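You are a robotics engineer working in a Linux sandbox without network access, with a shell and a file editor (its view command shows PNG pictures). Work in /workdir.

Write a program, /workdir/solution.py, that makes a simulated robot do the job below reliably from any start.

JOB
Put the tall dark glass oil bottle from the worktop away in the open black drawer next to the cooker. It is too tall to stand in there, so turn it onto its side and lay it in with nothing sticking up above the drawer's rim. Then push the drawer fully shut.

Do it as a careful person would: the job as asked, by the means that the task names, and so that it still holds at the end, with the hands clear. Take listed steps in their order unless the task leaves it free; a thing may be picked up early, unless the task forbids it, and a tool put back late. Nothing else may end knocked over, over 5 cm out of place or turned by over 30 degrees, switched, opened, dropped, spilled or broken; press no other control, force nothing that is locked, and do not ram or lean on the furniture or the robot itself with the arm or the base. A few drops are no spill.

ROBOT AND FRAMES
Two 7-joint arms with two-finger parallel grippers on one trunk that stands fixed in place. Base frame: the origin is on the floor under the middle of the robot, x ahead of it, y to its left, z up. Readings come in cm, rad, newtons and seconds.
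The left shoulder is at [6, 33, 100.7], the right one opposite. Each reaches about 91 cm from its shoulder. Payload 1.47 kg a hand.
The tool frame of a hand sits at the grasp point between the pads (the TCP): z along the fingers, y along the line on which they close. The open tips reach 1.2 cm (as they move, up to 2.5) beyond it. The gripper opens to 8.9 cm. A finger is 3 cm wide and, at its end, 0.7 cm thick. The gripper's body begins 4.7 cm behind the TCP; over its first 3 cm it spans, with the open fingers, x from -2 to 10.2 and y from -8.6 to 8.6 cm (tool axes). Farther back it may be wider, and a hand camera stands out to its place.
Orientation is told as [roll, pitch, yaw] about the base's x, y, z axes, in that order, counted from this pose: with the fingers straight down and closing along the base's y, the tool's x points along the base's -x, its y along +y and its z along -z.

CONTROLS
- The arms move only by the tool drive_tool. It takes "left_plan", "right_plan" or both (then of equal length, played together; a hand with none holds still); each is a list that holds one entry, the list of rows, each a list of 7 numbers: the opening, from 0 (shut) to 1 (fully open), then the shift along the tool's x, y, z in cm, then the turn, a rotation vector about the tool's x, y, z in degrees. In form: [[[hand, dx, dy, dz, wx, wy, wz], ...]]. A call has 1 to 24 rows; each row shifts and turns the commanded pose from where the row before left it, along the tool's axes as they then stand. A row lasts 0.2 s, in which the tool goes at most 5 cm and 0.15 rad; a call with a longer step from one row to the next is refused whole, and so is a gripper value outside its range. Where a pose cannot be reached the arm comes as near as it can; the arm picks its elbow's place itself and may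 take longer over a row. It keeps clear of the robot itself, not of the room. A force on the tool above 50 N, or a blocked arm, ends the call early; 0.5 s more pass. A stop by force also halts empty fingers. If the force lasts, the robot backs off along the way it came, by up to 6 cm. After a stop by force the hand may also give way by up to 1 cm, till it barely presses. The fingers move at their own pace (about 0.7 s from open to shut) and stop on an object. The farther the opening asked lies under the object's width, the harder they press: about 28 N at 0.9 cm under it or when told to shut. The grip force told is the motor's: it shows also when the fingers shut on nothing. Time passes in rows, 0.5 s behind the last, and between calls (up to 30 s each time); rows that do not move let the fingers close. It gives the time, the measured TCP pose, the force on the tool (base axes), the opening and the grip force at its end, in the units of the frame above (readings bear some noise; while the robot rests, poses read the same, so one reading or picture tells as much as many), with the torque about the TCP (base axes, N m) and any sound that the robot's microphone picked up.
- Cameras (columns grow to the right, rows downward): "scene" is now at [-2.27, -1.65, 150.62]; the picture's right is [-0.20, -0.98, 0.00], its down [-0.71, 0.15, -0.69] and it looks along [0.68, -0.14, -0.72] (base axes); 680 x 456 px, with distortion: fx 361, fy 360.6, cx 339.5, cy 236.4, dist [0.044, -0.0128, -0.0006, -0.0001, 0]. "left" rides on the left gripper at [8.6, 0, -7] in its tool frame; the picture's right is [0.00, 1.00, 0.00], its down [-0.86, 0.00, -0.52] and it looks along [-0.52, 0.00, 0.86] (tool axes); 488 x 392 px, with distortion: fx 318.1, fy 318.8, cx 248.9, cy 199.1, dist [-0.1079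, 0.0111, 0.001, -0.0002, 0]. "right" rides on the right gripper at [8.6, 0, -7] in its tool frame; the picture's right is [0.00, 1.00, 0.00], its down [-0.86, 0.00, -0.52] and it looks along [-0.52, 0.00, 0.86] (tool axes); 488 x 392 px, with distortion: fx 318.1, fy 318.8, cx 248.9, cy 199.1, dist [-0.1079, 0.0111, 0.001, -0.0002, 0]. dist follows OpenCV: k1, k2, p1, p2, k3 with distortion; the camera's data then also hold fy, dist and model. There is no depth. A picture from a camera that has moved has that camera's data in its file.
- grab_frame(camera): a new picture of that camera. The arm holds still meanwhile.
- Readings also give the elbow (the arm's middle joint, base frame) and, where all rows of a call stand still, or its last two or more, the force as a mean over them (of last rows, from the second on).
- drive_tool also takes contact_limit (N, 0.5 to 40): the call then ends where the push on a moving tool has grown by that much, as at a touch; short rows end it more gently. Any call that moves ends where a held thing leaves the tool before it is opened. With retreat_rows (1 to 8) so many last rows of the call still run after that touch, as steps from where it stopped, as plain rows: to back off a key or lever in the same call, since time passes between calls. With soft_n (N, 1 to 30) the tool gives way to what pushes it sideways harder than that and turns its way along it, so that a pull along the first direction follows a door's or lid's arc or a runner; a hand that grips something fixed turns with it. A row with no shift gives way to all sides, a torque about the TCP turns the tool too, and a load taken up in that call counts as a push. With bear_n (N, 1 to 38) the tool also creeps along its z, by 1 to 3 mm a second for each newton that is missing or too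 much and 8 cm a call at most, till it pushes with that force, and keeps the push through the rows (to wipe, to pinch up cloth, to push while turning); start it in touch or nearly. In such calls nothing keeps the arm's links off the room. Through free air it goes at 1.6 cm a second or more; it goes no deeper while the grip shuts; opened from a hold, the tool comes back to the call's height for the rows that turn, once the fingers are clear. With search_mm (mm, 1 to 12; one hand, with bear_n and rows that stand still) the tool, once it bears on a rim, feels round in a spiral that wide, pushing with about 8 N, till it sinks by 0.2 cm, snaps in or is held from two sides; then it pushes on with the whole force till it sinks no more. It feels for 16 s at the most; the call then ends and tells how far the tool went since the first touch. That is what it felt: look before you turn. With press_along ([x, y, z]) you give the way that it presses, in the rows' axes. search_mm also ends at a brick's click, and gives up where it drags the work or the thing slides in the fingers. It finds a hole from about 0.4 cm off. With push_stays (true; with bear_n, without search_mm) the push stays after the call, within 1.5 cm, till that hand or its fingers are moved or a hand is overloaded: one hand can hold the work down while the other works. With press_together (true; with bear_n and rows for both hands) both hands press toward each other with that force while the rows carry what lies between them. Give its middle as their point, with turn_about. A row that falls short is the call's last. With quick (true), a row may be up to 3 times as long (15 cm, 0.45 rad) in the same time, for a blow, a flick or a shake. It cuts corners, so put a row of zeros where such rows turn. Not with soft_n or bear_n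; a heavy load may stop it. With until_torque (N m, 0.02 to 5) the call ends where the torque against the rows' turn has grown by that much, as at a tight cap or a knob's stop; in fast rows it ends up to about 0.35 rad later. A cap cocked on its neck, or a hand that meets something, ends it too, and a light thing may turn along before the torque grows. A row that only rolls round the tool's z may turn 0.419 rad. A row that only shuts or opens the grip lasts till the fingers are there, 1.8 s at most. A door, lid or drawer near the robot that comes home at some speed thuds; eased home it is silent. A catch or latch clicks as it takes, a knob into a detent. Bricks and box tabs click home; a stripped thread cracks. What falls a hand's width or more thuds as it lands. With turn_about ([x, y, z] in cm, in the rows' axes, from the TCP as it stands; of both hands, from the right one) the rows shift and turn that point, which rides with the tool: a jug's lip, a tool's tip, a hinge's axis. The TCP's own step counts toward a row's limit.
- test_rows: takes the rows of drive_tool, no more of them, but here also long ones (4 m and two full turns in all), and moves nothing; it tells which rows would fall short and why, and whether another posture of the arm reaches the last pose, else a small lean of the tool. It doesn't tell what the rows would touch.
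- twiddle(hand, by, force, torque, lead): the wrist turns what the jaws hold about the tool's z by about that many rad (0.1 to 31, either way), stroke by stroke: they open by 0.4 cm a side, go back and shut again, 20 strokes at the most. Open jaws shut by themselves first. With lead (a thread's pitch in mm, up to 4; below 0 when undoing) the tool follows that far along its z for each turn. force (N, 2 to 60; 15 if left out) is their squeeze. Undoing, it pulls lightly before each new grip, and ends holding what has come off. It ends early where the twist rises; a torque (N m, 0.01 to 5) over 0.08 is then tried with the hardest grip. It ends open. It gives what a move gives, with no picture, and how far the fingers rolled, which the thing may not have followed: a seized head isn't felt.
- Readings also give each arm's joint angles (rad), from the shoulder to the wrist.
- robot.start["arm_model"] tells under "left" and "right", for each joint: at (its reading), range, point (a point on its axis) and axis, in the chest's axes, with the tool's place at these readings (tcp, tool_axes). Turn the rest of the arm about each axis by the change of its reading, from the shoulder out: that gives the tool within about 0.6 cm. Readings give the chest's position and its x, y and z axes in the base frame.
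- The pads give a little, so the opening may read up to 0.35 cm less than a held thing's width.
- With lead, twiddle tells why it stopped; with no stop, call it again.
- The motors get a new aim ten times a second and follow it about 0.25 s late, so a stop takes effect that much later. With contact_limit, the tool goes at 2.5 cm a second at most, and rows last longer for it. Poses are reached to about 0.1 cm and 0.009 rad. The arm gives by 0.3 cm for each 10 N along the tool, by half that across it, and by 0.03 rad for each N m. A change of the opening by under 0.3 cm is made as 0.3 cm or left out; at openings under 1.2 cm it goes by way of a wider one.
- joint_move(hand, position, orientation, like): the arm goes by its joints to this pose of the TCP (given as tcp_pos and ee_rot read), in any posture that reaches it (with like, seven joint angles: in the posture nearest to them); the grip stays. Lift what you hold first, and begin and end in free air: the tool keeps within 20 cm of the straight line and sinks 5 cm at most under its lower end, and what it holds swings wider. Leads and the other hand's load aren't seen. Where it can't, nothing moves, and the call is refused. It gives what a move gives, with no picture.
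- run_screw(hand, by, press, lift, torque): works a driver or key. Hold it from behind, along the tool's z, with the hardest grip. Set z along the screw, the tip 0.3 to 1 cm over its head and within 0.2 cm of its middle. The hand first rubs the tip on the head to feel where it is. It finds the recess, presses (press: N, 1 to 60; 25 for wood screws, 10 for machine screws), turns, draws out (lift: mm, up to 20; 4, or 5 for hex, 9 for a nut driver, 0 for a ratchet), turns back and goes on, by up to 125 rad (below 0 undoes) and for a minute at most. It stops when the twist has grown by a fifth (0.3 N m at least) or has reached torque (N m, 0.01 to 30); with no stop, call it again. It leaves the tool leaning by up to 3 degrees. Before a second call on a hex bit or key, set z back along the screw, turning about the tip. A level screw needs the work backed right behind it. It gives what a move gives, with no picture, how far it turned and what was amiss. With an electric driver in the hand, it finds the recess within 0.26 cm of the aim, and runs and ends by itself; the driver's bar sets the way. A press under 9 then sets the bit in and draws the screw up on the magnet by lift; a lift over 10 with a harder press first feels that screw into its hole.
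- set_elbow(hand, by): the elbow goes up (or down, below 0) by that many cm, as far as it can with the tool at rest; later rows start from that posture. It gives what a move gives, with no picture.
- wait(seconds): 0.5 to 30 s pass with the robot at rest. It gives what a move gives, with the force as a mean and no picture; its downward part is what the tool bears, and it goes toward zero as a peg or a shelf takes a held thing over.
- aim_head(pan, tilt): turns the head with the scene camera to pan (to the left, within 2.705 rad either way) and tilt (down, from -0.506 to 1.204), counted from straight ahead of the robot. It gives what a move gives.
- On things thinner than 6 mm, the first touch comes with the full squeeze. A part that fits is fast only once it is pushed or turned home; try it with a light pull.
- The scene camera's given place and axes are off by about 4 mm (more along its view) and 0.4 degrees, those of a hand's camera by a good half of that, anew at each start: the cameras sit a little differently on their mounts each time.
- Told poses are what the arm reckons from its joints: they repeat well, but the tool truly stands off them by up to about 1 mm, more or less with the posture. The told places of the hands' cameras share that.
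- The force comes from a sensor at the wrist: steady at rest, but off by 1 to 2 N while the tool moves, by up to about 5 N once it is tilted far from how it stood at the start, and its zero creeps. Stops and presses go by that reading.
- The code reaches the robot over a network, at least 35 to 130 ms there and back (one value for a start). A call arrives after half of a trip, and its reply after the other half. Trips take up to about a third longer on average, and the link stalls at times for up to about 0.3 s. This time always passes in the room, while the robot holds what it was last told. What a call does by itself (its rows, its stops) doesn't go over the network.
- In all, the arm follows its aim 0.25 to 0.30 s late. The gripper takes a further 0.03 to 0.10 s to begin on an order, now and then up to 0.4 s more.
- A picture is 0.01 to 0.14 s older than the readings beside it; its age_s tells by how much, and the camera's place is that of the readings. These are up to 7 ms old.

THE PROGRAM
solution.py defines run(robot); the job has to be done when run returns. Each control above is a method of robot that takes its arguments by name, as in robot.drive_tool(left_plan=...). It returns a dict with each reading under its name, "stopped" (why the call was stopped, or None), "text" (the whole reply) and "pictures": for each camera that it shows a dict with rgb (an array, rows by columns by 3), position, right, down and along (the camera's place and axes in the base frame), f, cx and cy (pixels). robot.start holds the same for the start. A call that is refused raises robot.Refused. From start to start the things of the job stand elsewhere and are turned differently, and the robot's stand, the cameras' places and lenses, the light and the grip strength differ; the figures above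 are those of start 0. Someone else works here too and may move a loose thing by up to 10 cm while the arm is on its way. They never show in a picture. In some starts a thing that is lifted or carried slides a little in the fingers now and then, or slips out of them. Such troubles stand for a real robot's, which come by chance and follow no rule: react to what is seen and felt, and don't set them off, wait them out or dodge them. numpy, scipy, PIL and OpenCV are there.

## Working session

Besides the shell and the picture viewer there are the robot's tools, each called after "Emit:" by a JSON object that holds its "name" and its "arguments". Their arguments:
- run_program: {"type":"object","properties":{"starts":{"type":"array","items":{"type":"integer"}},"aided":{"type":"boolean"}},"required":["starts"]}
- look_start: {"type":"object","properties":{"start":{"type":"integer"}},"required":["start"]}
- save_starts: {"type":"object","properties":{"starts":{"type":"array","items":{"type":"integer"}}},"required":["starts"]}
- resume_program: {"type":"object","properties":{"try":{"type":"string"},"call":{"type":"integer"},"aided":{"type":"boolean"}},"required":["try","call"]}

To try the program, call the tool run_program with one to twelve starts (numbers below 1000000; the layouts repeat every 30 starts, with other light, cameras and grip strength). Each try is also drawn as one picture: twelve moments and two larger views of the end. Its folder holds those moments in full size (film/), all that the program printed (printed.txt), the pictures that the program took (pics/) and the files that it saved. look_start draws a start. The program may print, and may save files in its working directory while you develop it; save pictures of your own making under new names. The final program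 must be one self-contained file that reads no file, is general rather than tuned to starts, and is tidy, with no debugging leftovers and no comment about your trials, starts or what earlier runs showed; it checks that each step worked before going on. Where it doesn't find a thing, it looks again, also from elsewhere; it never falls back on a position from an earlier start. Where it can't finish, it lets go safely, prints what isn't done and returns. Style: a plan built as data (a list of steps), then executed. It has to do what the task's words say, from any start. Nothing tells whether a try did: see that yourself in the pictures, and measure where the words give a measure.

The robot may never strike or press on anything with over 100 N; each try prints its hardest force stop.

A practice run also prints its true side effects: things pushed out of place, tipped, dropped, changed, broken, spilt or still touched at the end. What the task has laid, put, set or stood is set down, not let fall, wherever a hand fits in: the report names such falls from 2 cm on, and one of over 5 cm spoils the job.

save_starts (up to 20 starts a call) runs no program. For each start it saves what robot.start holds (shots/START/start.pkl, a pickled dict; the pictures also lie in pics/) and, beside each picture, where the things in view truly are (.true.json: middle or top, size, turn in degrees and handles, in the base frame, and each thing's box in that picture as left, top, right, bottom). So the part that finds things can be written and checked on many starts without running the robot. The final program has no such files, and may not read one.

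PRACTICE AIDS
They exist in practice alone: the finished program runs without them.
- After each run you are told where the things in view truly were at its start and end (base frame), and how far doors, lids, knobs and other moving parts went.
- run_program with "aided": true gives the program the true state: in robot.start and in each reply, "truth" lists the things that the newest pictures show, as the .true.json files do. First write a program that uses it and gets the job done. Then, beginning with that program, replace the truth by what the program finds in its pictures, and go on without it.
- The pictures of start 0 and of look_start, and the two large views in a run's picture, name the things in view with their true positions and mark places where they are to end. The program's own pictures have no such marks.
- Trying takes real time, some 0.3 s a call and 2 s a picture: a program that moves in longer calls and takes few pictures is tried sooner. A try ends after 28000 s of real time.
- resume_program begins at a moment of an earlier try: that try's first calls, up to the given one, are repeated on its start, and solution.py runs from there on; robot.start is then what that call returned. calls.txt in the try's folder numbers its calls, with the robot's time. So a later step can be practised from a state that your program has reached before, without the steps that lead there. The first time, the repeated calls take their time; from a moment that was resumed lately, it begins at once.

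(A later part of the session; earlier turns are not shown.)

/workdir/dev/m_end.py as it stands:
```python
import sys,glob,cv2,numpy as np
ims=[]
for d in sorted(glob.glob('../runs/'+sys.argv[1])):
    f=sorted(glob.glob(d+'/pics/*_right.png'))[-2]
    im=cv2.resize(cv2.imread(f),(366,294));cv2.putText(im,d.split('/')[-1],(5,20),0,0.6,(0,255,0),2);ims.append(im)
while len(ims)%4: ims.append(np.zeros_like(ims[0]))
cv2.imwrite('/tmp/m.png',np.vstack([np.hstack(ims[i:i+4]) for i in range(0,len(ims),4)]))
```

View /tmp/m.png

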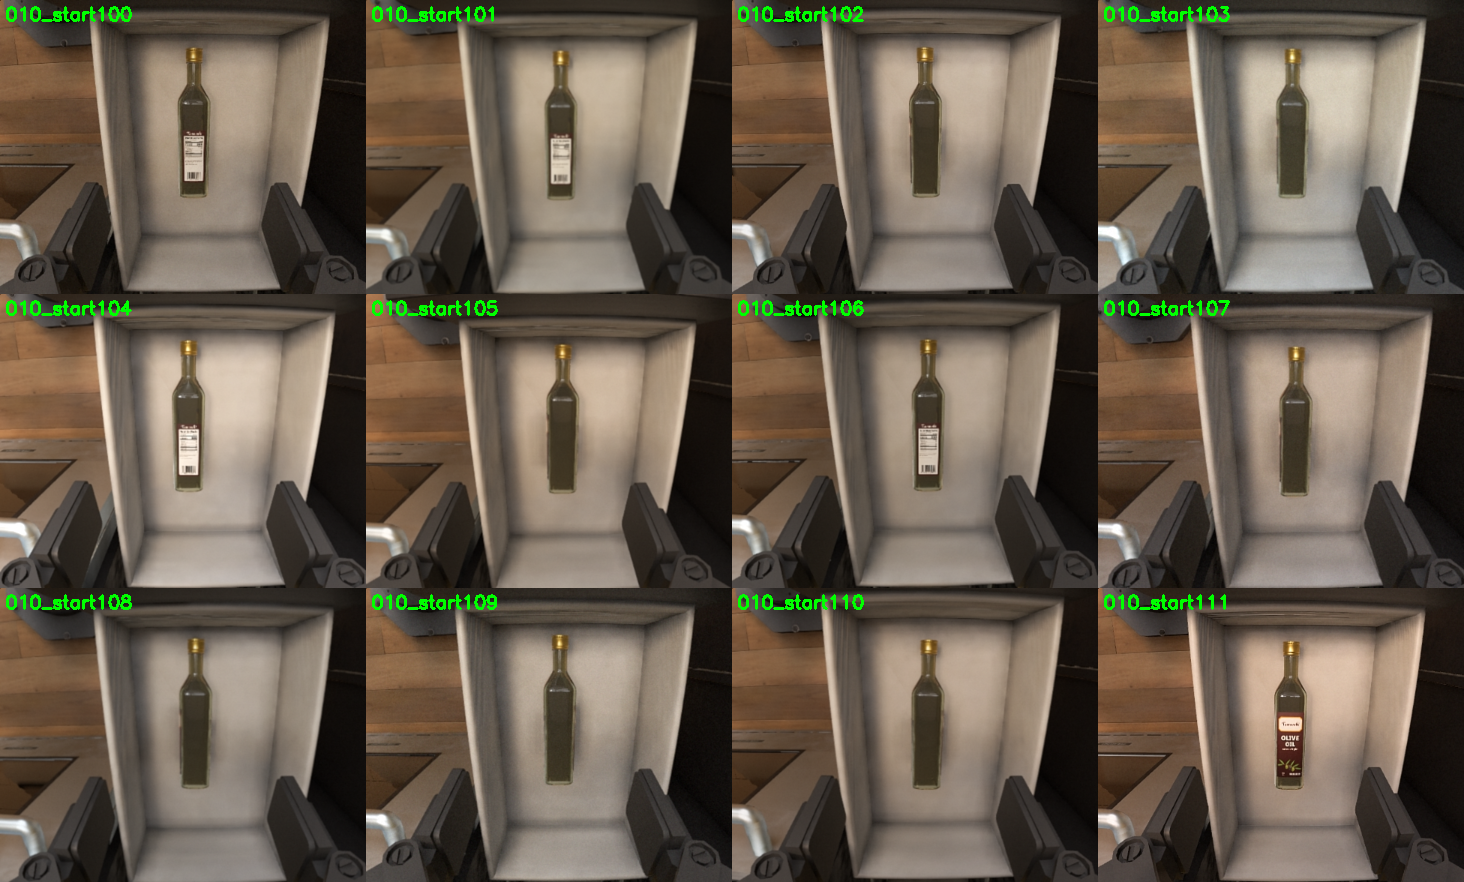

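Emit:
{"name": "run_program", "arguments": {"starts": [112,113,114,115,116,117,118,119,120]}}

```text
start 112: the program ran to its end; ended at 95 s after 50 calls; force stops 0; side effects: none; picture: runs/011_start112/film.png
truly, at the start (base frame, cm): olive oil bottle middle [94.3, -18.9, 105.8], turned 37.0 degrees; left cabinet middle drawer middle [61.1, -2.8, 50.5], slid to 40.0 (shut 0.0, open 42.0)
truly, at the end (base frame, cm): olive oil bottle middle [89.8, -35.8, 46.8], turned 46.0 degrees; left cabinet middle drawer middle [89.4, -31.1, 50.5], slid to -0.0 (shut 0.0, open 42.0); front left knob middle [49.4, -35.4, 82.1], turned to 0.0 degrees (shut 0.0, open 160.0); back left knob middle [40.9, -43.9, 82.1], turned to 0.0 degrees (shut 0.0, open 160.0); left cabinet top drawer middle [90.6, -32.4, 76.4], slid to 0.0 (shut 0.0, open 42.0); pan grate middle [58.3, -54.4, 93.0], turned -135.0 degrees
truly, parts that move: left cabinet middle drawer slides from 0 (shut) to 420 (open) mm: 400 at the start, -0 to 400 on the way, -0 at the end; back left knob turns from 0 (shut) to 160 (open) degrees: 0 at the start, 0 to 0 on the way, 0 at the end; front left knob turns from 0 (shut) to 160 (open) degrees: 0 at the start, 0 to 0 on the way, 0 at the end; left cabinet top drawer slides from 0 (shut) to 420 (open) mm: 0 at the start, 0 to 0 on the way, 0 at the end; left cabinet bottom drawer slides from 0 (shut) to 420 (open) mm: 0 at the start, 0 to 0 on the way, 0 at the end; right sink unit sink cupboard door turns from 0 (shut) to 94 (open) degrees: 0 at the start, 0 to 0 on the way, 0 at the end
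The bottle lies in the drawer and the drawer is shut.

start 113: the program ran to its end; ended at 124 s after 70 calls; force stops 0; side effects: none; picture: runs/011_start113/film.png
truly, at the start (base frame, cm): olive oil bottle middle [87.3, -21.4, 105.8], turned -44.0 degrees; left cabinet middle drawer middle [61.1, 4.3, 50.5], slid to 40.0 (shut 0.0, open 42.0)
truly, at the end (base frame, cm): left cabinet middle drawer middle [89.4, -24.0, 50.5], slid to -0.0 (shut 0.0, open 42.0); front left knob middle [49.4, -28.3, 82.1], turned to 0.0 degrees (shut 0.0, open 160.0); back left knob middle [40.9, -36.8, 82.1], turned to 0.0 degrees (shut 0.0, open 160.0); left cabinet top drawer middle [90.6, -25.3, 76.4], slid to 0.0 (shut 0.0, open 42.0); pan grate middle [58.3, -47.4, 93.0], turned -135.0 degrees
truly, parts that move: left cabinet middle drawer slides from 0 (shut) to 420 (open) mm: 400 at the start, -0 to 400 on the way, -0 at the end; front left knob turns from 0 (shut) to 160 (open) degrees: 0 at the start, 0 to 0 on the way, 0 at the end; left cabinet top drawer slides from 0 (shut) to 420 (open) mm: 0 at the start, 0 to 0 on the way, 0 at the end; right sink unit sink cupboard door turns from 0 (shut) to 94 (open) degrees: 0 at the start, 0 to 0 on the way, 0 at the end; back left knob turns from 0 (shut) to 160 (open) degrees: 0 at the start, 0 to 0 on the way, 0 at the end
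Could not grip and lift the bottle: the bottle has slid down in the fingers.
The bottle lies in the drawer and the drawer is shut.

start 114: the program ran to its end; ended at 99 s after 51 calls; force stops 0; side effects: none; picture: runs/011_start114/film.png
truly, at the start (base frame, cm): olive oil bottle middle [81.5, -13.1, 105.8], turned -42.0 degrees; left cabinet middle drawer middle [61.1, -2.8, 50.5], slid to 40.0 (shut 0.0, open 42.0)
truly, at the end (base frame, cm): olive oil bottle middle [89.7, -34.2, 46.8], turned -137.0 degrees; left cabinet middle drawer middle [89.4, -31.1, 50.5], slid to -0.0 (shut 0.0, open 42.0); front left knob middle [49.4, -35.4, 82.1], turned to 0.0 degrees (shut 0.0, open 160.0); back left knob middle [40.9, -43.9, 82.1], turned to 0.0 degrees (shut 0.0, open 160.0); left cabinet top drawer middle [90.6, -32.3, 76.4], slid to 0.0 (shut 0.0, open 42.0); pan grate middle [58.3, -54.4, 93.0], turned -135.0 degrees
truly, parts that move: left cabinet middle drawer slides from 0 (shut) to 420 (open) mm: 400 at the start, -0 to 400 on the way, -0 at the end; back left knob turns from 0 (shut) to 160 (open) degrees: 0 at the start, 0 to 0 on the way, 0 at the end; front left knob turns from 0 (shut) to 160 (open) degrees: 0 at the start, 0 to 0 on the way, 0 at the end; left cabinet top drawer slides from 0 (shut) to 420 (open) mm: 0 at the start, 0 to 0 on the way, 0 at the end; right sink unit sink cupboard door turns from 0 (shut) to 94 (open) degrees: 0 at the start, 0 to 0 on the way, 0 at the end
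The bottle lies in the drawer and the drawer is shut.

start 115: the program ran to its end; ended at 121 s after 68 calls; force stops 0; side effects: none; picture: runs/011_start115/film.png
truly, at the start (base frame, cm): olive oil bottle middle [77.1, -20.1, 105.8], turned -92.0 degrees; left cabinet middle drawer middle [64.6, 0.7, 50.5], slid to 40.0 (shut 0.0, open 42.0); pan grate middle [34.9, -77.8, 93.0], turned -135.0 degrees; back right knob middle [24.4, -60.4, 82.1], turned to 0.0 degrees (shut 0.0, open 160.0); oven dial middle [34.4, -50.4, 82.1], turned to 0.0 degrees (shut 0.0, open 260.0)
truly, at the end (base frame, cm): left cabinet middle drawer middle [92.9, -27.5, 50.5], slid to -0.0 (shut 0.0, open 42.0); front left knob middle [52.9, -31.9, 82.1], turned to 0.0 degrees (shut 0.0, open 160.0); back left knob middle [44.5, -40.3, 82.1], turned to 0.0 degrees (shut 0.0, open 160.0); left cabinet top drawer middle [94.2, -28.8, 76.4], slid to 0.0 (shut 0.0, open 42.0); pan grate middle [61.8, -50.9, 93.0], turned -135.0 degrees
truly, parts that move: left cabinet middle drawer slides from 0 (shut) to 420 (open) mm: 400 at the start, -0 to 400 on the way, -0 at the end; back right knob turns from 0 (shut) to 160 (open) degrees: 0 at the start, 0 to 0 on the way, 0 at the end; oven dial turns from 0 (shut) to 260 (open) degrees: 0 at the start, 0 to 0 on the way, 0 at the end; back left knob turns from 0 (shut) to 160 (open) degrees: 0 at the start, 0 to 0 on the way, 0 at the end; front left knob turns from 0 (shut) to 160 (open) degrees: 0 at the start, 0 to 0 on the way, 0 at the end; left cabinet top drawer slides from 0 (shut) to 420 (open) mm: 0 at the start, 0 to 0 on the way, 0 at the end; right sink unit sink cupboard door turns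 from 0 (shut) to 94 (open) degrees: 0 at the start, 0 to 0 on the way, 0 at the end
Could not grip and lift the bottle: the bottle has slid down in the fingers.
The bottle lies in the drawer and the drawer is shut.

start 116: the program ran to its end; ended at 94 s after 50 calls; force stops 0; side effects: none; picture: runs/011_start116/film.png
truly, at the start (base frame, cm): olive oil bottle middle [74.8, -18.8, 105.8], turned 64.0 degrees; left cabinet middle drawer middle [57.5, 0.7, 50.5], slid to 40.0 (shut 0.0, open 42.0); lid middle [74.8, -18.8, 119.5], turned 64.0 degrees
truly, at the end (base frame, cm): olive oil bottle middle [85.2, -29.5, 46.8], turned -135.0 degrees; left cabinet middle drawer middle [85.8, -27.6, 50.5], slid to -0.0 (shut 0.0, open 42.0); front left knob middle [45.9, -31.9, 82.1], turned to 0.0 degrees (shut 0.0, open 160.0); back left knob middle [37.4, -40.3, 82.1], turned to 0.0 degrees (shut 0.0, open 160.0); left cabinet top drawer middle [87.1, -28.8, 76.4], slid to 0.0 (shut 0.0, open 42.0); pan grate middle [54.7, -50.9, 93.0], turned -135.0 degrees
truly, parts that move: left cabinet middle drawer slides from 0 (shut) to 420 (open) mm: 400 at the start, -0 to 400 on the way, -0 at the end; front left knob turns from 0 (shut) to 160 (open) degrees: 0 at the start, 0 to 0 on the way, 0 at the end; back left knob turns from 0 (shut) to 160 (open) degrees: 0 at the start, 0 to 0 on the way, 0 at the end; left cabinet top drawer slides from 0 (shut) to 420 (open) mm: 0 at the start, 0 to 0 on the way, 0 at the end; right sink unit sink cupboard door turns from 0 (shut) to 94 (open) degrees: 0 at the start, 0 to 0 on the way, 0 at the end
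The bottle lies in the drawer and the drawer is shut.

start 117: the program ran to its end; ended at 91 s after 50 calls; force stops 0; side effects: none; picture: runs/011_start117/film.png
truly, at the start (base frame, cm): olive oil bottle middle [80.2, -26.4, 105.8], turned -76.0 degrees; left cabinet middle drawer middle [61.1, 4.3, 50.5], slid to 40.0 (shut 0.0, open 42.0); pan grate middle [31.4, -74.2, 93.0], turned -135.0 degrees; pan grate middle [58.3, -47.4, 93.0], turned -135.0 degrees; back right knob middle [20.8, -56.9, 82.1], turned to 0.0 degrees (shut 0.0, open 160.0); oven dial middle [30.9, -46.8, 82.1], turned to 0.0 degrees (shut 0.0, open 260.0); pan grate middle [50.4, -93.2, 93.0], turned -135.0 degrees
truly, at the end (base frame, cm): left cabinet middle drawer middle [89.4, -24.0, 50.5], slid to -0.0 (shut 0.0, open 42.0); front left knob middle [49.4, -28.3, 82.1], turned to 0.0 degrees (shut 0.0, open 160.0); back left knob middle [40.9, -36.8, 82.1], turned to 0.0 degrees (shut 0.0, open 160.0); left cabinet top drawer middle [90.6, -25.3, 76.4], slid to 0.0 (shut 0.0, open 42.0); pan grate middle [58.3, -47.4, 93.0], turned -135.0 degrees
truly, parts that move: left cabinet middle drawer slides from 0 (shut) to 420 (open) mm: 400 at the start, -0 to 400 on the way, -0 at the end; back right knob turns from 0 (shut) to 160 (open) degrees: 0 at the start, 0 to 0 on the way, 0 at the end; oven dial turns from 0 (shut) to 260 (open) degrees: 0 at the start, 0 to 0 on the way, 0 at the end; front left knob turns from 0 (shut) to 160 (open) degrees: 0 at the start, 0 to 0 on the way, 0 at the end; back left knob turns from 0 (shut) to 160 (open) degrees: 0 at the start, 0 to 0 on the way, 0 at the end; left cabinet top drawer slides from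 0 (shut) to 420 (open) mm: 0 at the start, 0 to 0 on the way, 0 at the end; right sink unit sink cupboard door turns from 0 (shut) to 94 (open) degrees: 0 at the start, 0 to 0 on the way, 0 at the end
The bottle lies in the drawer and the drawer is shut.

start 118: the program ran to its end; ended at 98 s after 47 calls; force stops 0; side effects: none; picture: runs/011_start118/film.png
truly, at the start (base frame, cm): olive oil bottle middle [80.1, -20.0, 105.8], turned 144.0 degrees; left cabinet middle drawer middle [61.1, 4.3, 50.5], slid to 40.0 (shut 0.0, open 42.0)
truly, at the end (base frame, cm): olive oil bottle middle [88.9, -26.7, 46.8], turned 68.0 degrees; left cabinet middle drawer middle [89.4, -24.0, 50.5], slid to -0.0 (shut 0.0, open 42.0); front left knob middle [49.4, -28.3, 82.1], turned to 0.0 degrees (shut 0.0, open 160.0); back left knob middle [40.9, -36.8, 82.1], turned to 0.0 degrees (shut 0.0, open 160.0); left cabinet top drawer middle [90.6, -25.3, 76.4], slid to 0.0 (shut 0.0, open 42.0); pan grate middle [58.3, -47.4, 93.0], turned -135.0 degrees
truly, parts that move: left cabinet middle drawer slides from 0 (shut) to 420 (open) mm: 400 at the start, -0 to 400 on the way, -0 at the end; front left knob turns from 0 (shut) to 160 (open) degrees: 0 at the start, 0 to 0 on the way, 0 at the end; left cabinet top drawer slides from 0 (shut) to 420 (open) mm: 0 at the start, 0 to 0 on the way, 0 at the end; back left knob turns from 0 (shut) to 160 (open) degrees: 0 at the start, 0 to 0 on the way, 0 at the end; right sink unit sink cupboard door turns from 0 (shut) to 94 (open) degrees: 0 at the start, 0 to 0 on the way, 0 at the end
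The bottle lies in the drawer and the drawer is shut.

start 119: the program ran to its end; ended at 98 s after 49 calls; force stops 0; side effects: none; picture: runs/011_start119/film.png
truly, at the start (base frame, cm): olive oil bottle middle [86.2, -23.8, 105.8], turned -33.0 degrees; left cabinet middle drawer middle [61.1, 4.3, 50.5], slid to 40.0 (shut 0.0, open 42.0); front left knob middle [49.4, -28.3, 82.1], turned to 0.0 degrees (shut 0.0, open 160.0); back left knob middle [40.9, -36.8, 82.1], turned to 0.0 degrees (shut 0.0, open 160.0)
truly, at the end (base frame, cm): left cabinet middle drawer middle [89.4, -24.0, 50.5], slid to -0.0 (shut 0.0, open 42.0); front left knob middle [49.4, -28.3, 82.1], turned to 0.0 degrees (shut 0.0, open 160.0); back left knob middle [40.9, -36.8, 82.1], turned to 0.0 degrees (shut 0.0, open 160.0); left cabinet top drawer middle [90.6, -25.3, 76.4], slid to 0.0 (shut 0.0, open 42.0); pan grate middle [58.3, -47.4, 93.0], turned -135.0 degrees
truly, parts that move: left cabinet middle drawer slides from 0 (shut) to 420 (open) mm: 400 at the start, -0 to 400 on the way, -0 at the end; front left knob turns from 0 (shut) to 160 (open) degrees: 0 at the start, 0 to 0 on the way, 0 at the end; back left knob turns from 0 (shut) to 160 (open) degrees: 0 at the start, 0 to 0 on the way, 0 at the end; left cabinet top drawer slides from 0 (shut) to 420 (open) mm: 0 at the start, 0 to 0 on the way, 0 at the end; right sink unit sink cupboard door turns from 0 (shut) to 94 (open) degrees: 0 at the start, 0 to 0 on the way, 0 at the end; left cabinet bottom drawer slides from 0 (shut) to 420 (open) mm: 0 at the start, 0 to 0 on the way, 0 at the end
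The bottle lies in the drawer and the drawer is shut.

start 120: the program ran to its end; ended at 93 s after 49 calls; force stops 0; side effects: none; picture: runs/011_start120/film.png
truly, at the start (base frame, cm): olive oil bottle middle [82.9, -11.2, 105.8], turned -169.0 degrees; left cabinet middle drawer middle [61.1, 4.3, 50.5], slid to 40.0 (shut 0.0, open 42.0)
truly, at the end (base frame, cm): olive oil bottle middle [87.9, -27.7, 46.8], turned 69.0 degrees; left cabinet middle drawer middle [89.4, -24.0, 50.5], slid to -0.0 (shut 0.0, open 42.0); front left knob middle [49.4, -28.3, 82.1], turned to 0.0 degrees (shut 0.0, open 160.0); back left knob middle [40.9, -36.8, 82.1], turned to 0.0 degrees (shut 0.0, open 160.0); left cabinet top drawer middle [90.6, -25.3, 76.4], slid to 0.0 (shut 0.0, open 42.0); pan grate middle [58.3, -47.4, 93.0], turned -135.0 degrees
truly, parts that move: left cabinet middle drawer slides from 0 (shut) to 420 (open) mm: 400 at the start, -0 to 400 on the way, -0 at the end; front left knob turns from 0 (shut) to 160 (open) degrees: 0 at the start, 0 to 0 on the way, 0 at the end; back left knob turns from 0 (shut) to 160 (open) degrees: 0 at the start, 0 to 0 on the way, 0 at the end; left cabinet top drawer slides from 0 (shut) to 420 (open) mm: 0 at the start, 0 to 0 on the way, 0 at the end; right sink unit sink cupboard door turns from 0 (shut) to 94 (open) degrees: 0 at the start, 0 to 0 on the way, 0 at the end
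The bottle lies in the drawer and the drawer is shut.
```

Emit:
{"name": "run_program", "arguments": {"starts": [121,122,123,124,125,126,127,128,129]}}

```text
start 121: the program ran to its end; ended at 90 s after 50 calls; force stops 0; side effects: none; picture: runs/012_start121/film.png
truly, at the start (base frame, cm): olive oil bottle middle [76.1, -16.0, 105.8], turned -50.0 degrees; left cabinet middle drawer middle [57.5, 0.7, 50.5], slid to 40.0 (shut 0.0, open 42.0)
truly, at the end (base frame, cm): olive oil bottle middle [86.2, -30.8, 46.8], turned 45.0 degrees; left cabinet middle drawer middle [85.8, -27.6, 50.5], slid to -0.0 (shut 0.0, open 42.0); front left knob middle [45.9, -31.9, 82.1], turned to 0.0 degrees (shut 0.0, open 160.0); back left knob middle [37.4, -40.3, 82.1], turned to 0.0 degrees (shut 0.0, open 160.0); left cabinet top drawer middle [87.1, -28.8, 76.4], slid to 0.0 (shut 0.0, open 42.0); pan grate middle [54.7, -50.9, 93.0], turned -135.0 degrees
truly, parts that move: left cabinet middle drawer slides from 0 (shut) to 420 (open) mm: 400 at the start, -0 to 400 on the way, -0 at the end; front left knob turns from 0 (shut) to 160 (open) degrees: 0 at the start, 0 to 0 on the way, 0 at the end; back left knob turns from 0 (shut) to 160 (open) degrees: 0 at the start, 0 to 0 on the way, 0 at the end; left cabinet top drawer slides from 0 (shut) to 420 (open) mm: 0 at the start, 0 to 0 on the way, 0 at the end; right sink unit sink cupboard door turns from 0 (shut) to 94 (open) degrees: 0 at the start, 0 to 0 on the way, 0 at the end; left cabinet bottom drawer slides from 0 (shut) to 420 (open) mm: 0 at the start, 0 to 0 on the way, 0 at the end
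The bottle lies in the drawer and the drawer is shut.

start 122: the program ran to its end; ended at 90 s after 48 calls; force stops 0; side effects: none; picture: runs/012_start122/film.png
truly, at the start (base frame, cm): olive oil bottle middle [85.5, -3.3, 105.8], turned 18.0 degrees; left cabinet middle drawer middle [61.1, 4.3, 50.5], slid to 40.0 (shut 0.0, open 42.0); front left knob middle [49.4, -28.3, 82.1], turned to 0.0 degrees (shut 0.0, open 160.0)
truly, at the end (base frame, cm): olive oil bottle middle [89.9, -27.6, 46.8], turned 46.0 degrees; left cabinet middle drawer middle [89.4, -24.0, 50.5], slid to -0.0 (shut 0.0, open 42.0); front left knob middle [49.4, -28.3, 82.1], turned to 0.0 degrees (shut 0.0, open 160.0); back left knob middle [40.9, -36.8, 82.1], turned to 0.0 degrees (shut 0.0, open 160.0); left cabinet top drawer middle [90.6, -25.3, 76.4], slid to 0.0 (shut 0.0, open 42.0); pan grate middle [58.3, -47.4, 93.0], turned -135.0 degrees
truly, parts that move: left cabinet middle drawer slides from 0 (shut) to 420 (open) mm: 400 at the start, -0 to 400 on the way, -0 at the end; front left knob turns from 0 (shut) to 160 (open) degrees: 0 at the start, 0 to 0 on the way, 0 at the end; left cabinet top drawer slides from 0 (shut) to 420 (open) mm: 0 at the start, 0 to 0 on the way, 0 at the end; right sink unit sink cupboard door turns from 0 (shut) to 94 (open) degrees: 0 at the start, 0 to 0 on the way, 0 at the end; left cabinet bottom drawer slides from 0 (shut) to 420 (open) mm: 0 at the start, 0 to 0 on the way, 0 at the end; back left knob turns from 0 (shut) to 160 (open) degrees: 0 at the start, 0 to 0 on the way, 0 at the end
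The bottle lies in the drawer and the drawer is shut.

start 123: the program ran to its end; ended at 140 s after 90 calls; force stops 0; side effects: none; picture: runs/012_start123/film.png
truly, at the start (base frame, cm): olive oil bottle middle [85.5, -11.5, 105.8], turned 75.0 degrees; left cabinet middle drawer middle [64.6, 7.8, 50.5], slid to 40.0 (shut 0.0, open 42.0); back left knob middle [44.5, -33.3, 82.1], turned to 0.0 degrees (shut 0.0, open 160.0); front left knob middle [52.9, -24.8, 82.1], turned to 0.0 degrees (shut 0.0, open 160.0)
truly, at the end (base frame, cm): olive oil bottle middle [93.4, -24.3, 46.8], turned -135.0 degrees; left cabinet middle drawer middle [92.9, -20.5, 50.5], slid to -0.0 (shut 0.0, open 42.0); front left knob middle [52.9, -24.8, 82.1], turned to 0.0 degrees (shut 0.0, open 160.0); back left knob middle [44.5, -33.3, 82.1], turned to 0.0 degrees (shut 0.0, open 160.0); left cabinet top drawer middle [94.2, -21.7, 76.4], slid to 0.0 (shut 0.0, open 42.0); pan grate middle [61.8, -43.8, 93.0], turned -135.0 degrees
truly, parts that move: left cabinet middle drawer slides from 0 (shut) to 420 (open) mm: 400 at the start, -0 to 400 on the way, -0 at the end; back left knob turns from 0 (shut) to 160 (open) degrees: 0 at the start, 0 to 0 on the way, 0 at the end; front left knob turns from 0 (shut) to 160 (open) degrees: 0 at the start, 0 to 0 on the way, 0 at the end; left cabinet top drawer slides from 0 (shut) to 420 (open) mm: 0 at the start, 0 to 0 on the way, 0 at the end; right sink unit sink cupboard door turns from 0 (shut) to 94 (open) degrees: 0 at the start, 0 to 0 on the way, 0 at the end
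Could not grip and lift the bottle: the bottle has slid down in the fingers.
Could not grip and lift the bottle: the bottle has slid down in the fingers.
The bottle lies in the drawer and the drawer is shut.

start 124: the program ran to its end; ended at 91 s after 46 calls; force stops 0; side effects: none; picture: runs/012_start124/film.png
truly, at the start (base frame, cm): olive oil bottle middle [72.3, -23.7, 105.8], turned -134.0 degrees; left cabinet middle drawer middle [61.1, 4.3, 50.5], slid to 40.0 (shut 0.0, open 42.0); pan grate middle [31.4, -74.2, 93.0], turned -135.0 degrees
truly, at the end (base frame, cm): olive oil bottle middle [90.3, -27.5, 46.8], turned -134.0 degrees; left cabinet middle drawer middle [89.4, -24.0, 50.5], slid to -0.0 (shut 0.0, open 42.0); front left knob middle [49.4, -28.3, 82.1], turned to 0.0 degrees (shut 0.0, open 160.0); back left knob middle [40.9, -36.8, 82.1], turned to 0.0 degrees (shut 0.0, open 160.0); left cabinet top drawer middle [90.6, -25.3, 76.4], slid to 0.0 (shut 0.0, open 42.0); pan grate middle [58.3, -47.4, 93.0], turned -135.0 degrees
truly, parts that move: left cabinet middle drawer slides from 0 (shut) to 420 (open) mm: 400 at the start, -0 to 400 on the way, -0 at the end; front left knob turns from 0 (shut) to 160 (open) degrees: 0 at the start, 0 to 0 on the way, 0 at the end; back left knob turns from 0 (shut) to 160 (open) degrees: 0 at the start, 0 to 0 on the way, 0 at the end; oven dial turns from 0 (shut) to 260 (open) degrees: 0 at the start, 0 to 0 on the way, 0 at the end; left cabinet top drawer slides from 0 (shut) to 420 (open) mm: 0 at the start, 0 to 0 on the way, 0 at the end; right sink unit sink cupboard door turns from 0 (shut) to 94 (open) degrees: 0 at the start, 0 to 0 on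 the way, 0 at the end; left cabinet bottom drawer slides from 0 (shut) to 420 (open) mm: 0 at the start, 0 to 0 on the way, 0 at the end
The bottle lies in the drawer and the drawer is shut.

start 125: the program ran to its end; ended at 117 s after 67 calls; force stops 0; side effects: none; picture: runs/012_start125/film.png
truly, at the start (base frame, cm): olive oil bottle middle [72.1, -20.5, 105.8], turned -135.0 degrees; left cabinet middle drawer middle [46.9, -9.9, 50.5], slid to 40.0 (shut 0.0, open 42.0); lid middle [72.1, -20.5, 119.5], turned -135.0 degrees; front left knob middle [35.3, -42.5, 82.1], turned to 0.0 degrees (shut 0.0, open 160.0)
truly, at the end (base frame, cm): olive oil bottle middle [75.0, -40.4, 46.8], turned 42.0 degrees; left cabinet middle drawer middle [75.2, -38.2, 50.5], slid to -0.0 (shut 0.0, open 42.0); left cabinet top drawer middle [76.5, -39.4, 76.4], slid to 0.0 (shut 0.0, open 42.0); front left knob middle [35.3, -42.5, 82.1], turned to 0.0 degrees (shut 0.0, open 160.0); colander middle [88.0, 17.3, 97.6], turned -55.0 degrees
truly, parts that move: left cabinet middle drawer slides from 0 (shut) to 420 (open) mm: 400 at the start, -0 to 400 on the way, -0 at the end; front left knob turns from 0 (shut) to 160 (open) degrees: 0 at the start, 0 to 0 on the way, 0 at the end; left cabinet top drawer slides from 0 (shut) to 420 (open) mm: 0 at the start, 0 to 0 on the way, 0 at the end; back left knob turns from 0 (shut) to 160 (open) degrees: 0 at the start, 0 to 0 on the way, 0 at the end; right sink unit sink cupboard door turns from 0 (shut) to 94 (open) degrees: 0 at the start, 0 to 0 on the way, 0 at the end
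Could not grip and lift the bottle: the bottle has slid down in the fingers.
The bottle lies in the drawer and the drawer is shut.

start 126: the program ran to its end; ended at 98 s after 50 calls; force stops 0; side effects: none; picture: runs/012_start126/film.png
truly, at the start (base frame, cm): olive oil bottle middle [73.7, -23.2, 105.8], turned 58.0 degrees; left cabinet middle drawer middle [61.1, 4.3, 50.5], slid to 40.0 (shut 0.0, open 42.0); pan grate middle [31.4, -74.2, 93.0], turned -135.0 degrees; back right knob middle [20.8, -56.9, 82.1], turned to 0.0 degrees (shut 0.0, open 160.0); oven dial middle [30.9, -46.8, 82.1], turned to 0.0 degrees (shut 0.0, open 260.0)
truly, at the end (base frame, cm): olive oil bottle middle [89.0, -27.6, 46.8], turned -136.0 degrees; left cabinet middle drawer middle [89.4, -24.0, 50.5], slid to -0.0 (shut 0.0, open 42.0); front left knob middle [49.4, -28.3, 82.1], turned to 0.0 degrees (shut 0.0, open 160.0); back left knob middle [40.9, -36.8, 82.1], turned to 0.0 degrees (shut 0.0, open 160.0); left cabinet top drawer middle [90.6, -25.3, 76.4], slid to 0.0 (shut 0.0, open 42.0); pan grate middle [58.3, -47.4, 93.0], turned -135.0 degrees
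truly, parts that move: left cabinet middle drawer slides from 0 (shut) to 420 (open) mm: 400 at the start, -0 to 400 on the way, -0 at the end; back right knob turns from 0 (shut) to 160 (open) degrees: 0 at the start, 0 to 0 on the way, 0 at the end; oven dial turns from 0 (shut) to 260 (open) degrees: 0 at the start, 0 to 0 on the way, 0 at the end; front left knob turns from 0 (shut) to 160 (open) degrees: 0 at the start, 0 to 0 on the way, 0 at the end; back left knob turns from 0 (shut) to 160 (open) degrees: 0 at the start, 0 to 0 on the way, 0 at the end; left cabinet top drawer slides from 0 (shut) to 420 (open) mm: 0 at the start, 0 to 0 on the way, 0 at the end; right sink unit sink cupboard door turns from 0 (shut) to 94 (open) degrees: 0 at the start, 0 to 0 on the way, 0 at the end
The bottle lies in the drawer and the drawer is shut.

start 127: the program ran to its end; ended at 88 s after 48 calls; force stops 0; side effects: none; picture: runs/012_start127/film.png
truly, at the start (base frame, cm): olive oil bottle middle [92.6, -12.9, 105.8], turned 49.0 degrees; left cabinet middle drawer middle [57.5, 0.7, 50.5], slid to 40.0 (shut 0.0, open 42.0)
truly, at the end (base frame, cm): olive oil bottle middle [86.2, -30.8, 46.8], turned -137.0 degrees; left cabinet middle drawer middle [85.8, -27.5, 50.5], slid to -0.0 (shut 0.0, open 42.0); front left knob middle [45.9, -31.9, 82.1], turned to 0.0 degrees (shut 0.0, open 160.0); back left knob middle [37.4, -40.3, 82.1], turned to 0.0 degrees (shut 0.0, open 160.0); left cabinet top drawer middle [87.1, -28.8, 76.4], slid to 0.0 (shut 0.0, open 42.0); pan grate middle [54.7, -50.9, 93.0], turned -135.0 degrees
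truly, parts that move: left cabinet middle drawer slides from 0 (shut) to 420 (open) mm: 400 at the start, -0 to 400 on the way, -0 at the end; left cabinet top drawer slides from 0 (shut) to 420 (open) mm: 0 at the start, 0 to 0 on the way, 0 at the end; front left knob turns from 0 (shut) to 160 (open) degrees: 0 at the start, 0 to 0 on the way, 0 at the end; right sink unit sink cupboard door turns from 0 (shut) to 94 (open) degrees: 0 at the start, 0 to 0 on the way, 0 at the end; back left knob turns from 0 (shut) to 160 (open) degrees: 0 at the start, 0 to 0 on the way, 0 at the end
The bottle lies in the drawer and the drawer is shut.

start 128: the program ran to its end; ended at 96 s after 49 calls; force stops 0; side effects: none; picture: runs/012_start128/film.png
truly, at the start (base frame, cm): olive oil bottle middle [88.2, -0.7, 105.8], turned -7.0 degrees; left cabinet middle drawer middle [64.6, 7.8, 50.5], slid to 40.0 (shut 0.0, open 42.0); front left knob middle [52.9, -24.8, 82.1], turned to 0.0 degrees (shut 0.0, open 160.0)
truly, at the end (base frame, cm): olive oil bottle middle [93.7, -22.8, 46.8], turned 47.0 degrees; left cabinet middle drawer middle [92.9, -20.5, 50.5], slid to -0.0 (shut 0.0, open 42.0); front left knob middle [52.9, -24.8, 82.1], turned to 0.0 degrees (shut 0.0, open 160.0); left cabinet top drawer middle [94.2, -21.7, 76.4], slid to 0.0 (shut 0.0, open 42.0); pan grate middle [61.8, -43.8, 93.0], turned -135.0 degrees
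truly, parts that move: left cabinet middle drawer slides from 0 (shut) to 420 (open) mm: 400 at the start, -0 to 400 on the way, -0 at the end; front left knob turns from 0 (shut) to 160 (open) degrees: 0 at the start, 0 to 0 on the way, 0 at the end; left cabinet top drawer slides from 0 (shut) to 420 (open) mm: 0 at the start, 0 to 0 on the way, 0 at the end; right sink unit sink cupboard door turns from 0 (shut) to 94 (open) degrees: 0 at the start, 0 to 0 on the way, 0 at the end; back left knob turns from 0 (shut) to 160 (open) degrees: 0 at the start, 0 to 0 on the way, 0 at the end
The bottle lies in the drawer and the drawer is shut.

start 129: the program ran to its end; ended at 97 s after 49 calls; force stops 0; side effects: none; picture: runs/012_start129/film.png
truly, at the start (base frame, cm): olive oil bottle middle [79.1, -32.7, 105.8], turned -6.0 degrees; left cabinet middle drawer middle [64.6, 0.7, 50.5], slid to 40.0 (shut 0.0, open 42.0)
truly, at the end (base frame, cm): olive oil bottle middle [91.3, -31.2, 46.8], turned -113.0 degrees; left cabinet middle drawer middle [92.9, -27.5, 50.5], slid to -0.0 (shut 0.0, open 42.0); front left knob middle [52.9, -31.9, 82.1], turned to 0.0 degrees (shut 0.0, open 160.0); back left knob middle [44.5, -40.3, 82.1], turned to 0.0 degrees (shut 0.0, open 160.0); left cabinet top drawer middle [94.2, -28.8, 76.4], slid to 0.0 (shut 0.0, open 42.0); pan grate middle [61.8, -50.9, 93.0], turned -135.0 degrees
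truly, parts that move: left cabinet middle drawer slides from 0 (shut) to 420 (open) mm: 400 at the start, -0 to 400 on the way, -0 at the end; back left knob turns from 0 (shut) to 160 (open) degrees: 0 at the start, 0 to 0 on the way, 0 at the end; front left knob turns from 0 (shut) to 160 (open) degrees: 0 at the start, 0 to 0 on the way, 0 at the end; oven dial turns from 0 (shut) to 260 (open) degrees: 0 at the start, 0 to 0 on the way, 0 at the end; left cabinet top drawer slides from 0 (shut) to 420 (open) mm: 0 at the start, 0 to 0 on the way, 0 at the end; right sink unit sink cupboard door turns from 0 (shut) to 94 (open) degrees: 0 at the start, 0 to 0 on the way, 0 at the end
The bottle lies in the drawer and the drawer is shut.
```

```bash
cd /workdir/dev; python3 m_end.py '01[12]*'; cd ..; for d in runs/01[012]_*; do cmp -s $d/solution.py solution.py || echo DIFFERS $d; done; echo "runs: $(ls -d runs/01[012]_* | wc -l)"; grep -c 'Could not' runs/01[012]_*/printed.txt | grep -v ':0'; cat runs/01[012]_*/printed.txt | sort | uniq -c; grep -nE 'open\(|pickle|truth|note\(|import ' solution.py; grep -n '#' solution.py
```

```text
runs: 30
runs/010_start105/printed.txt:1
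runs/010_start107/printed.txt:2
runs/010_start110/printed.txt:1
runs/010_start111/printed.txt:1
runs/011_start113/printed.txt:1
runs/011_start115/printed.txt:1
runs/012_start123/printed.txt:2
runs/012_start125/printed.txt:1
     10 Could not grip and lift the bottle: the bottle has slid down in the fingers.
     30 The bottle lies in the drawer and the drawer is shut.
7:from collections import namedtuple
9:import cv2
10:import numpy as np
11:from scipy.ndimage import map_coordinates
12:from scipy.optimize import minimize
13:from scipy.spatial.transform import Rotation
18:# The furniture.
25:# The bottle: a square body with rounded corners, a shoulder and a neck.
86:# ---------------------------------------------------------------------------------------------
87:# Seeing
148:# Patches and edges of the open drawer, counted from the middle of its face.
338:# ---------------------------------------------------------------------------------------------
339:# Choosing postures
341:# Balls that cover the arm, as (link, x, y, z, radius) from the shoulder with all joints at zero.
531:# ---------------------------------------------------------------------------------------------
532:# Moving
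627:        self.bottle = None      # its pose where it stands or lies
628:        self.sightings = []     # the hand's views of it there
629:        self.held = None        # its pose in the tool frame, while it is in the fingers
630:        self.grasp = None       # the tool's pose where it was taken
702:# ---------------------------------------------------------------------------------------------
703:# The steps
709:# Ways for the bottle to lie: its turn from neck to the front and the hand's roll (degrees), and v.
```

View /tmp/m.png

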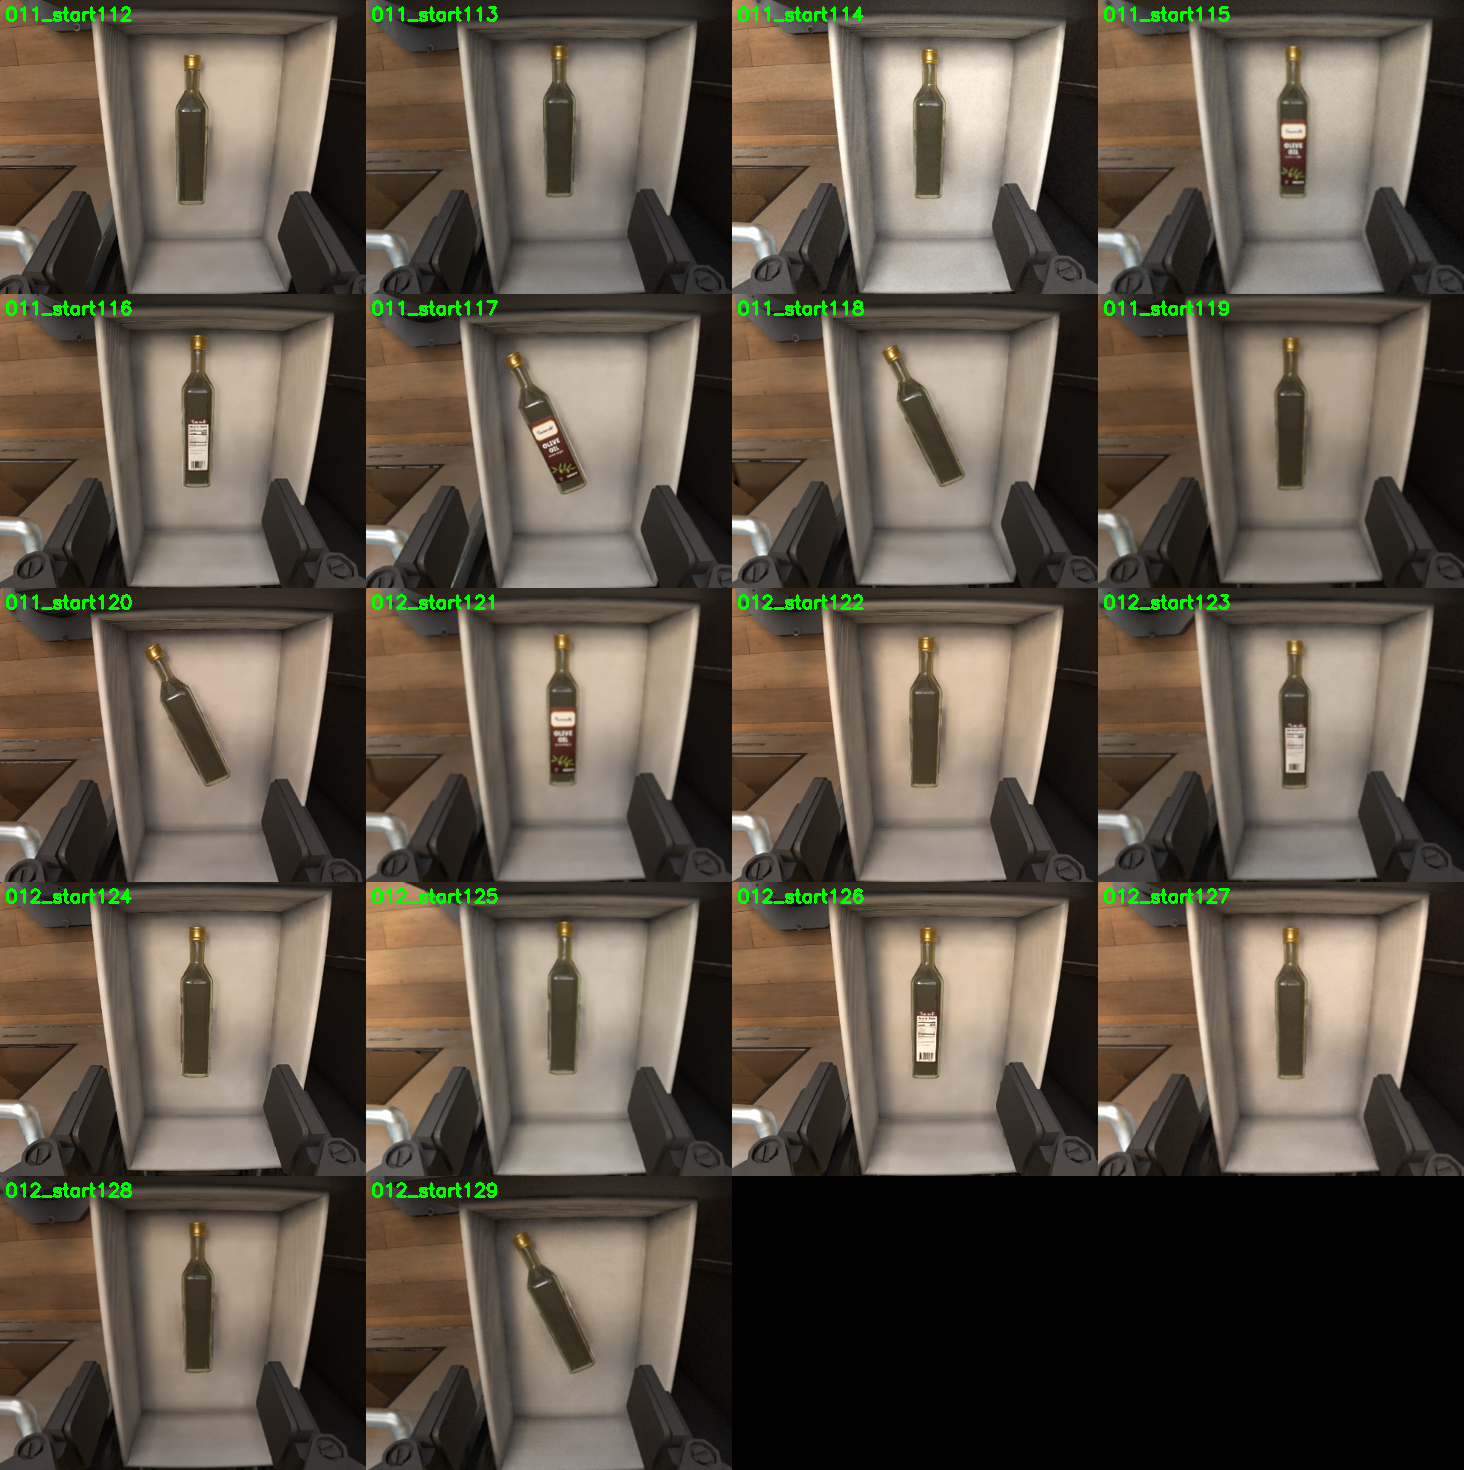

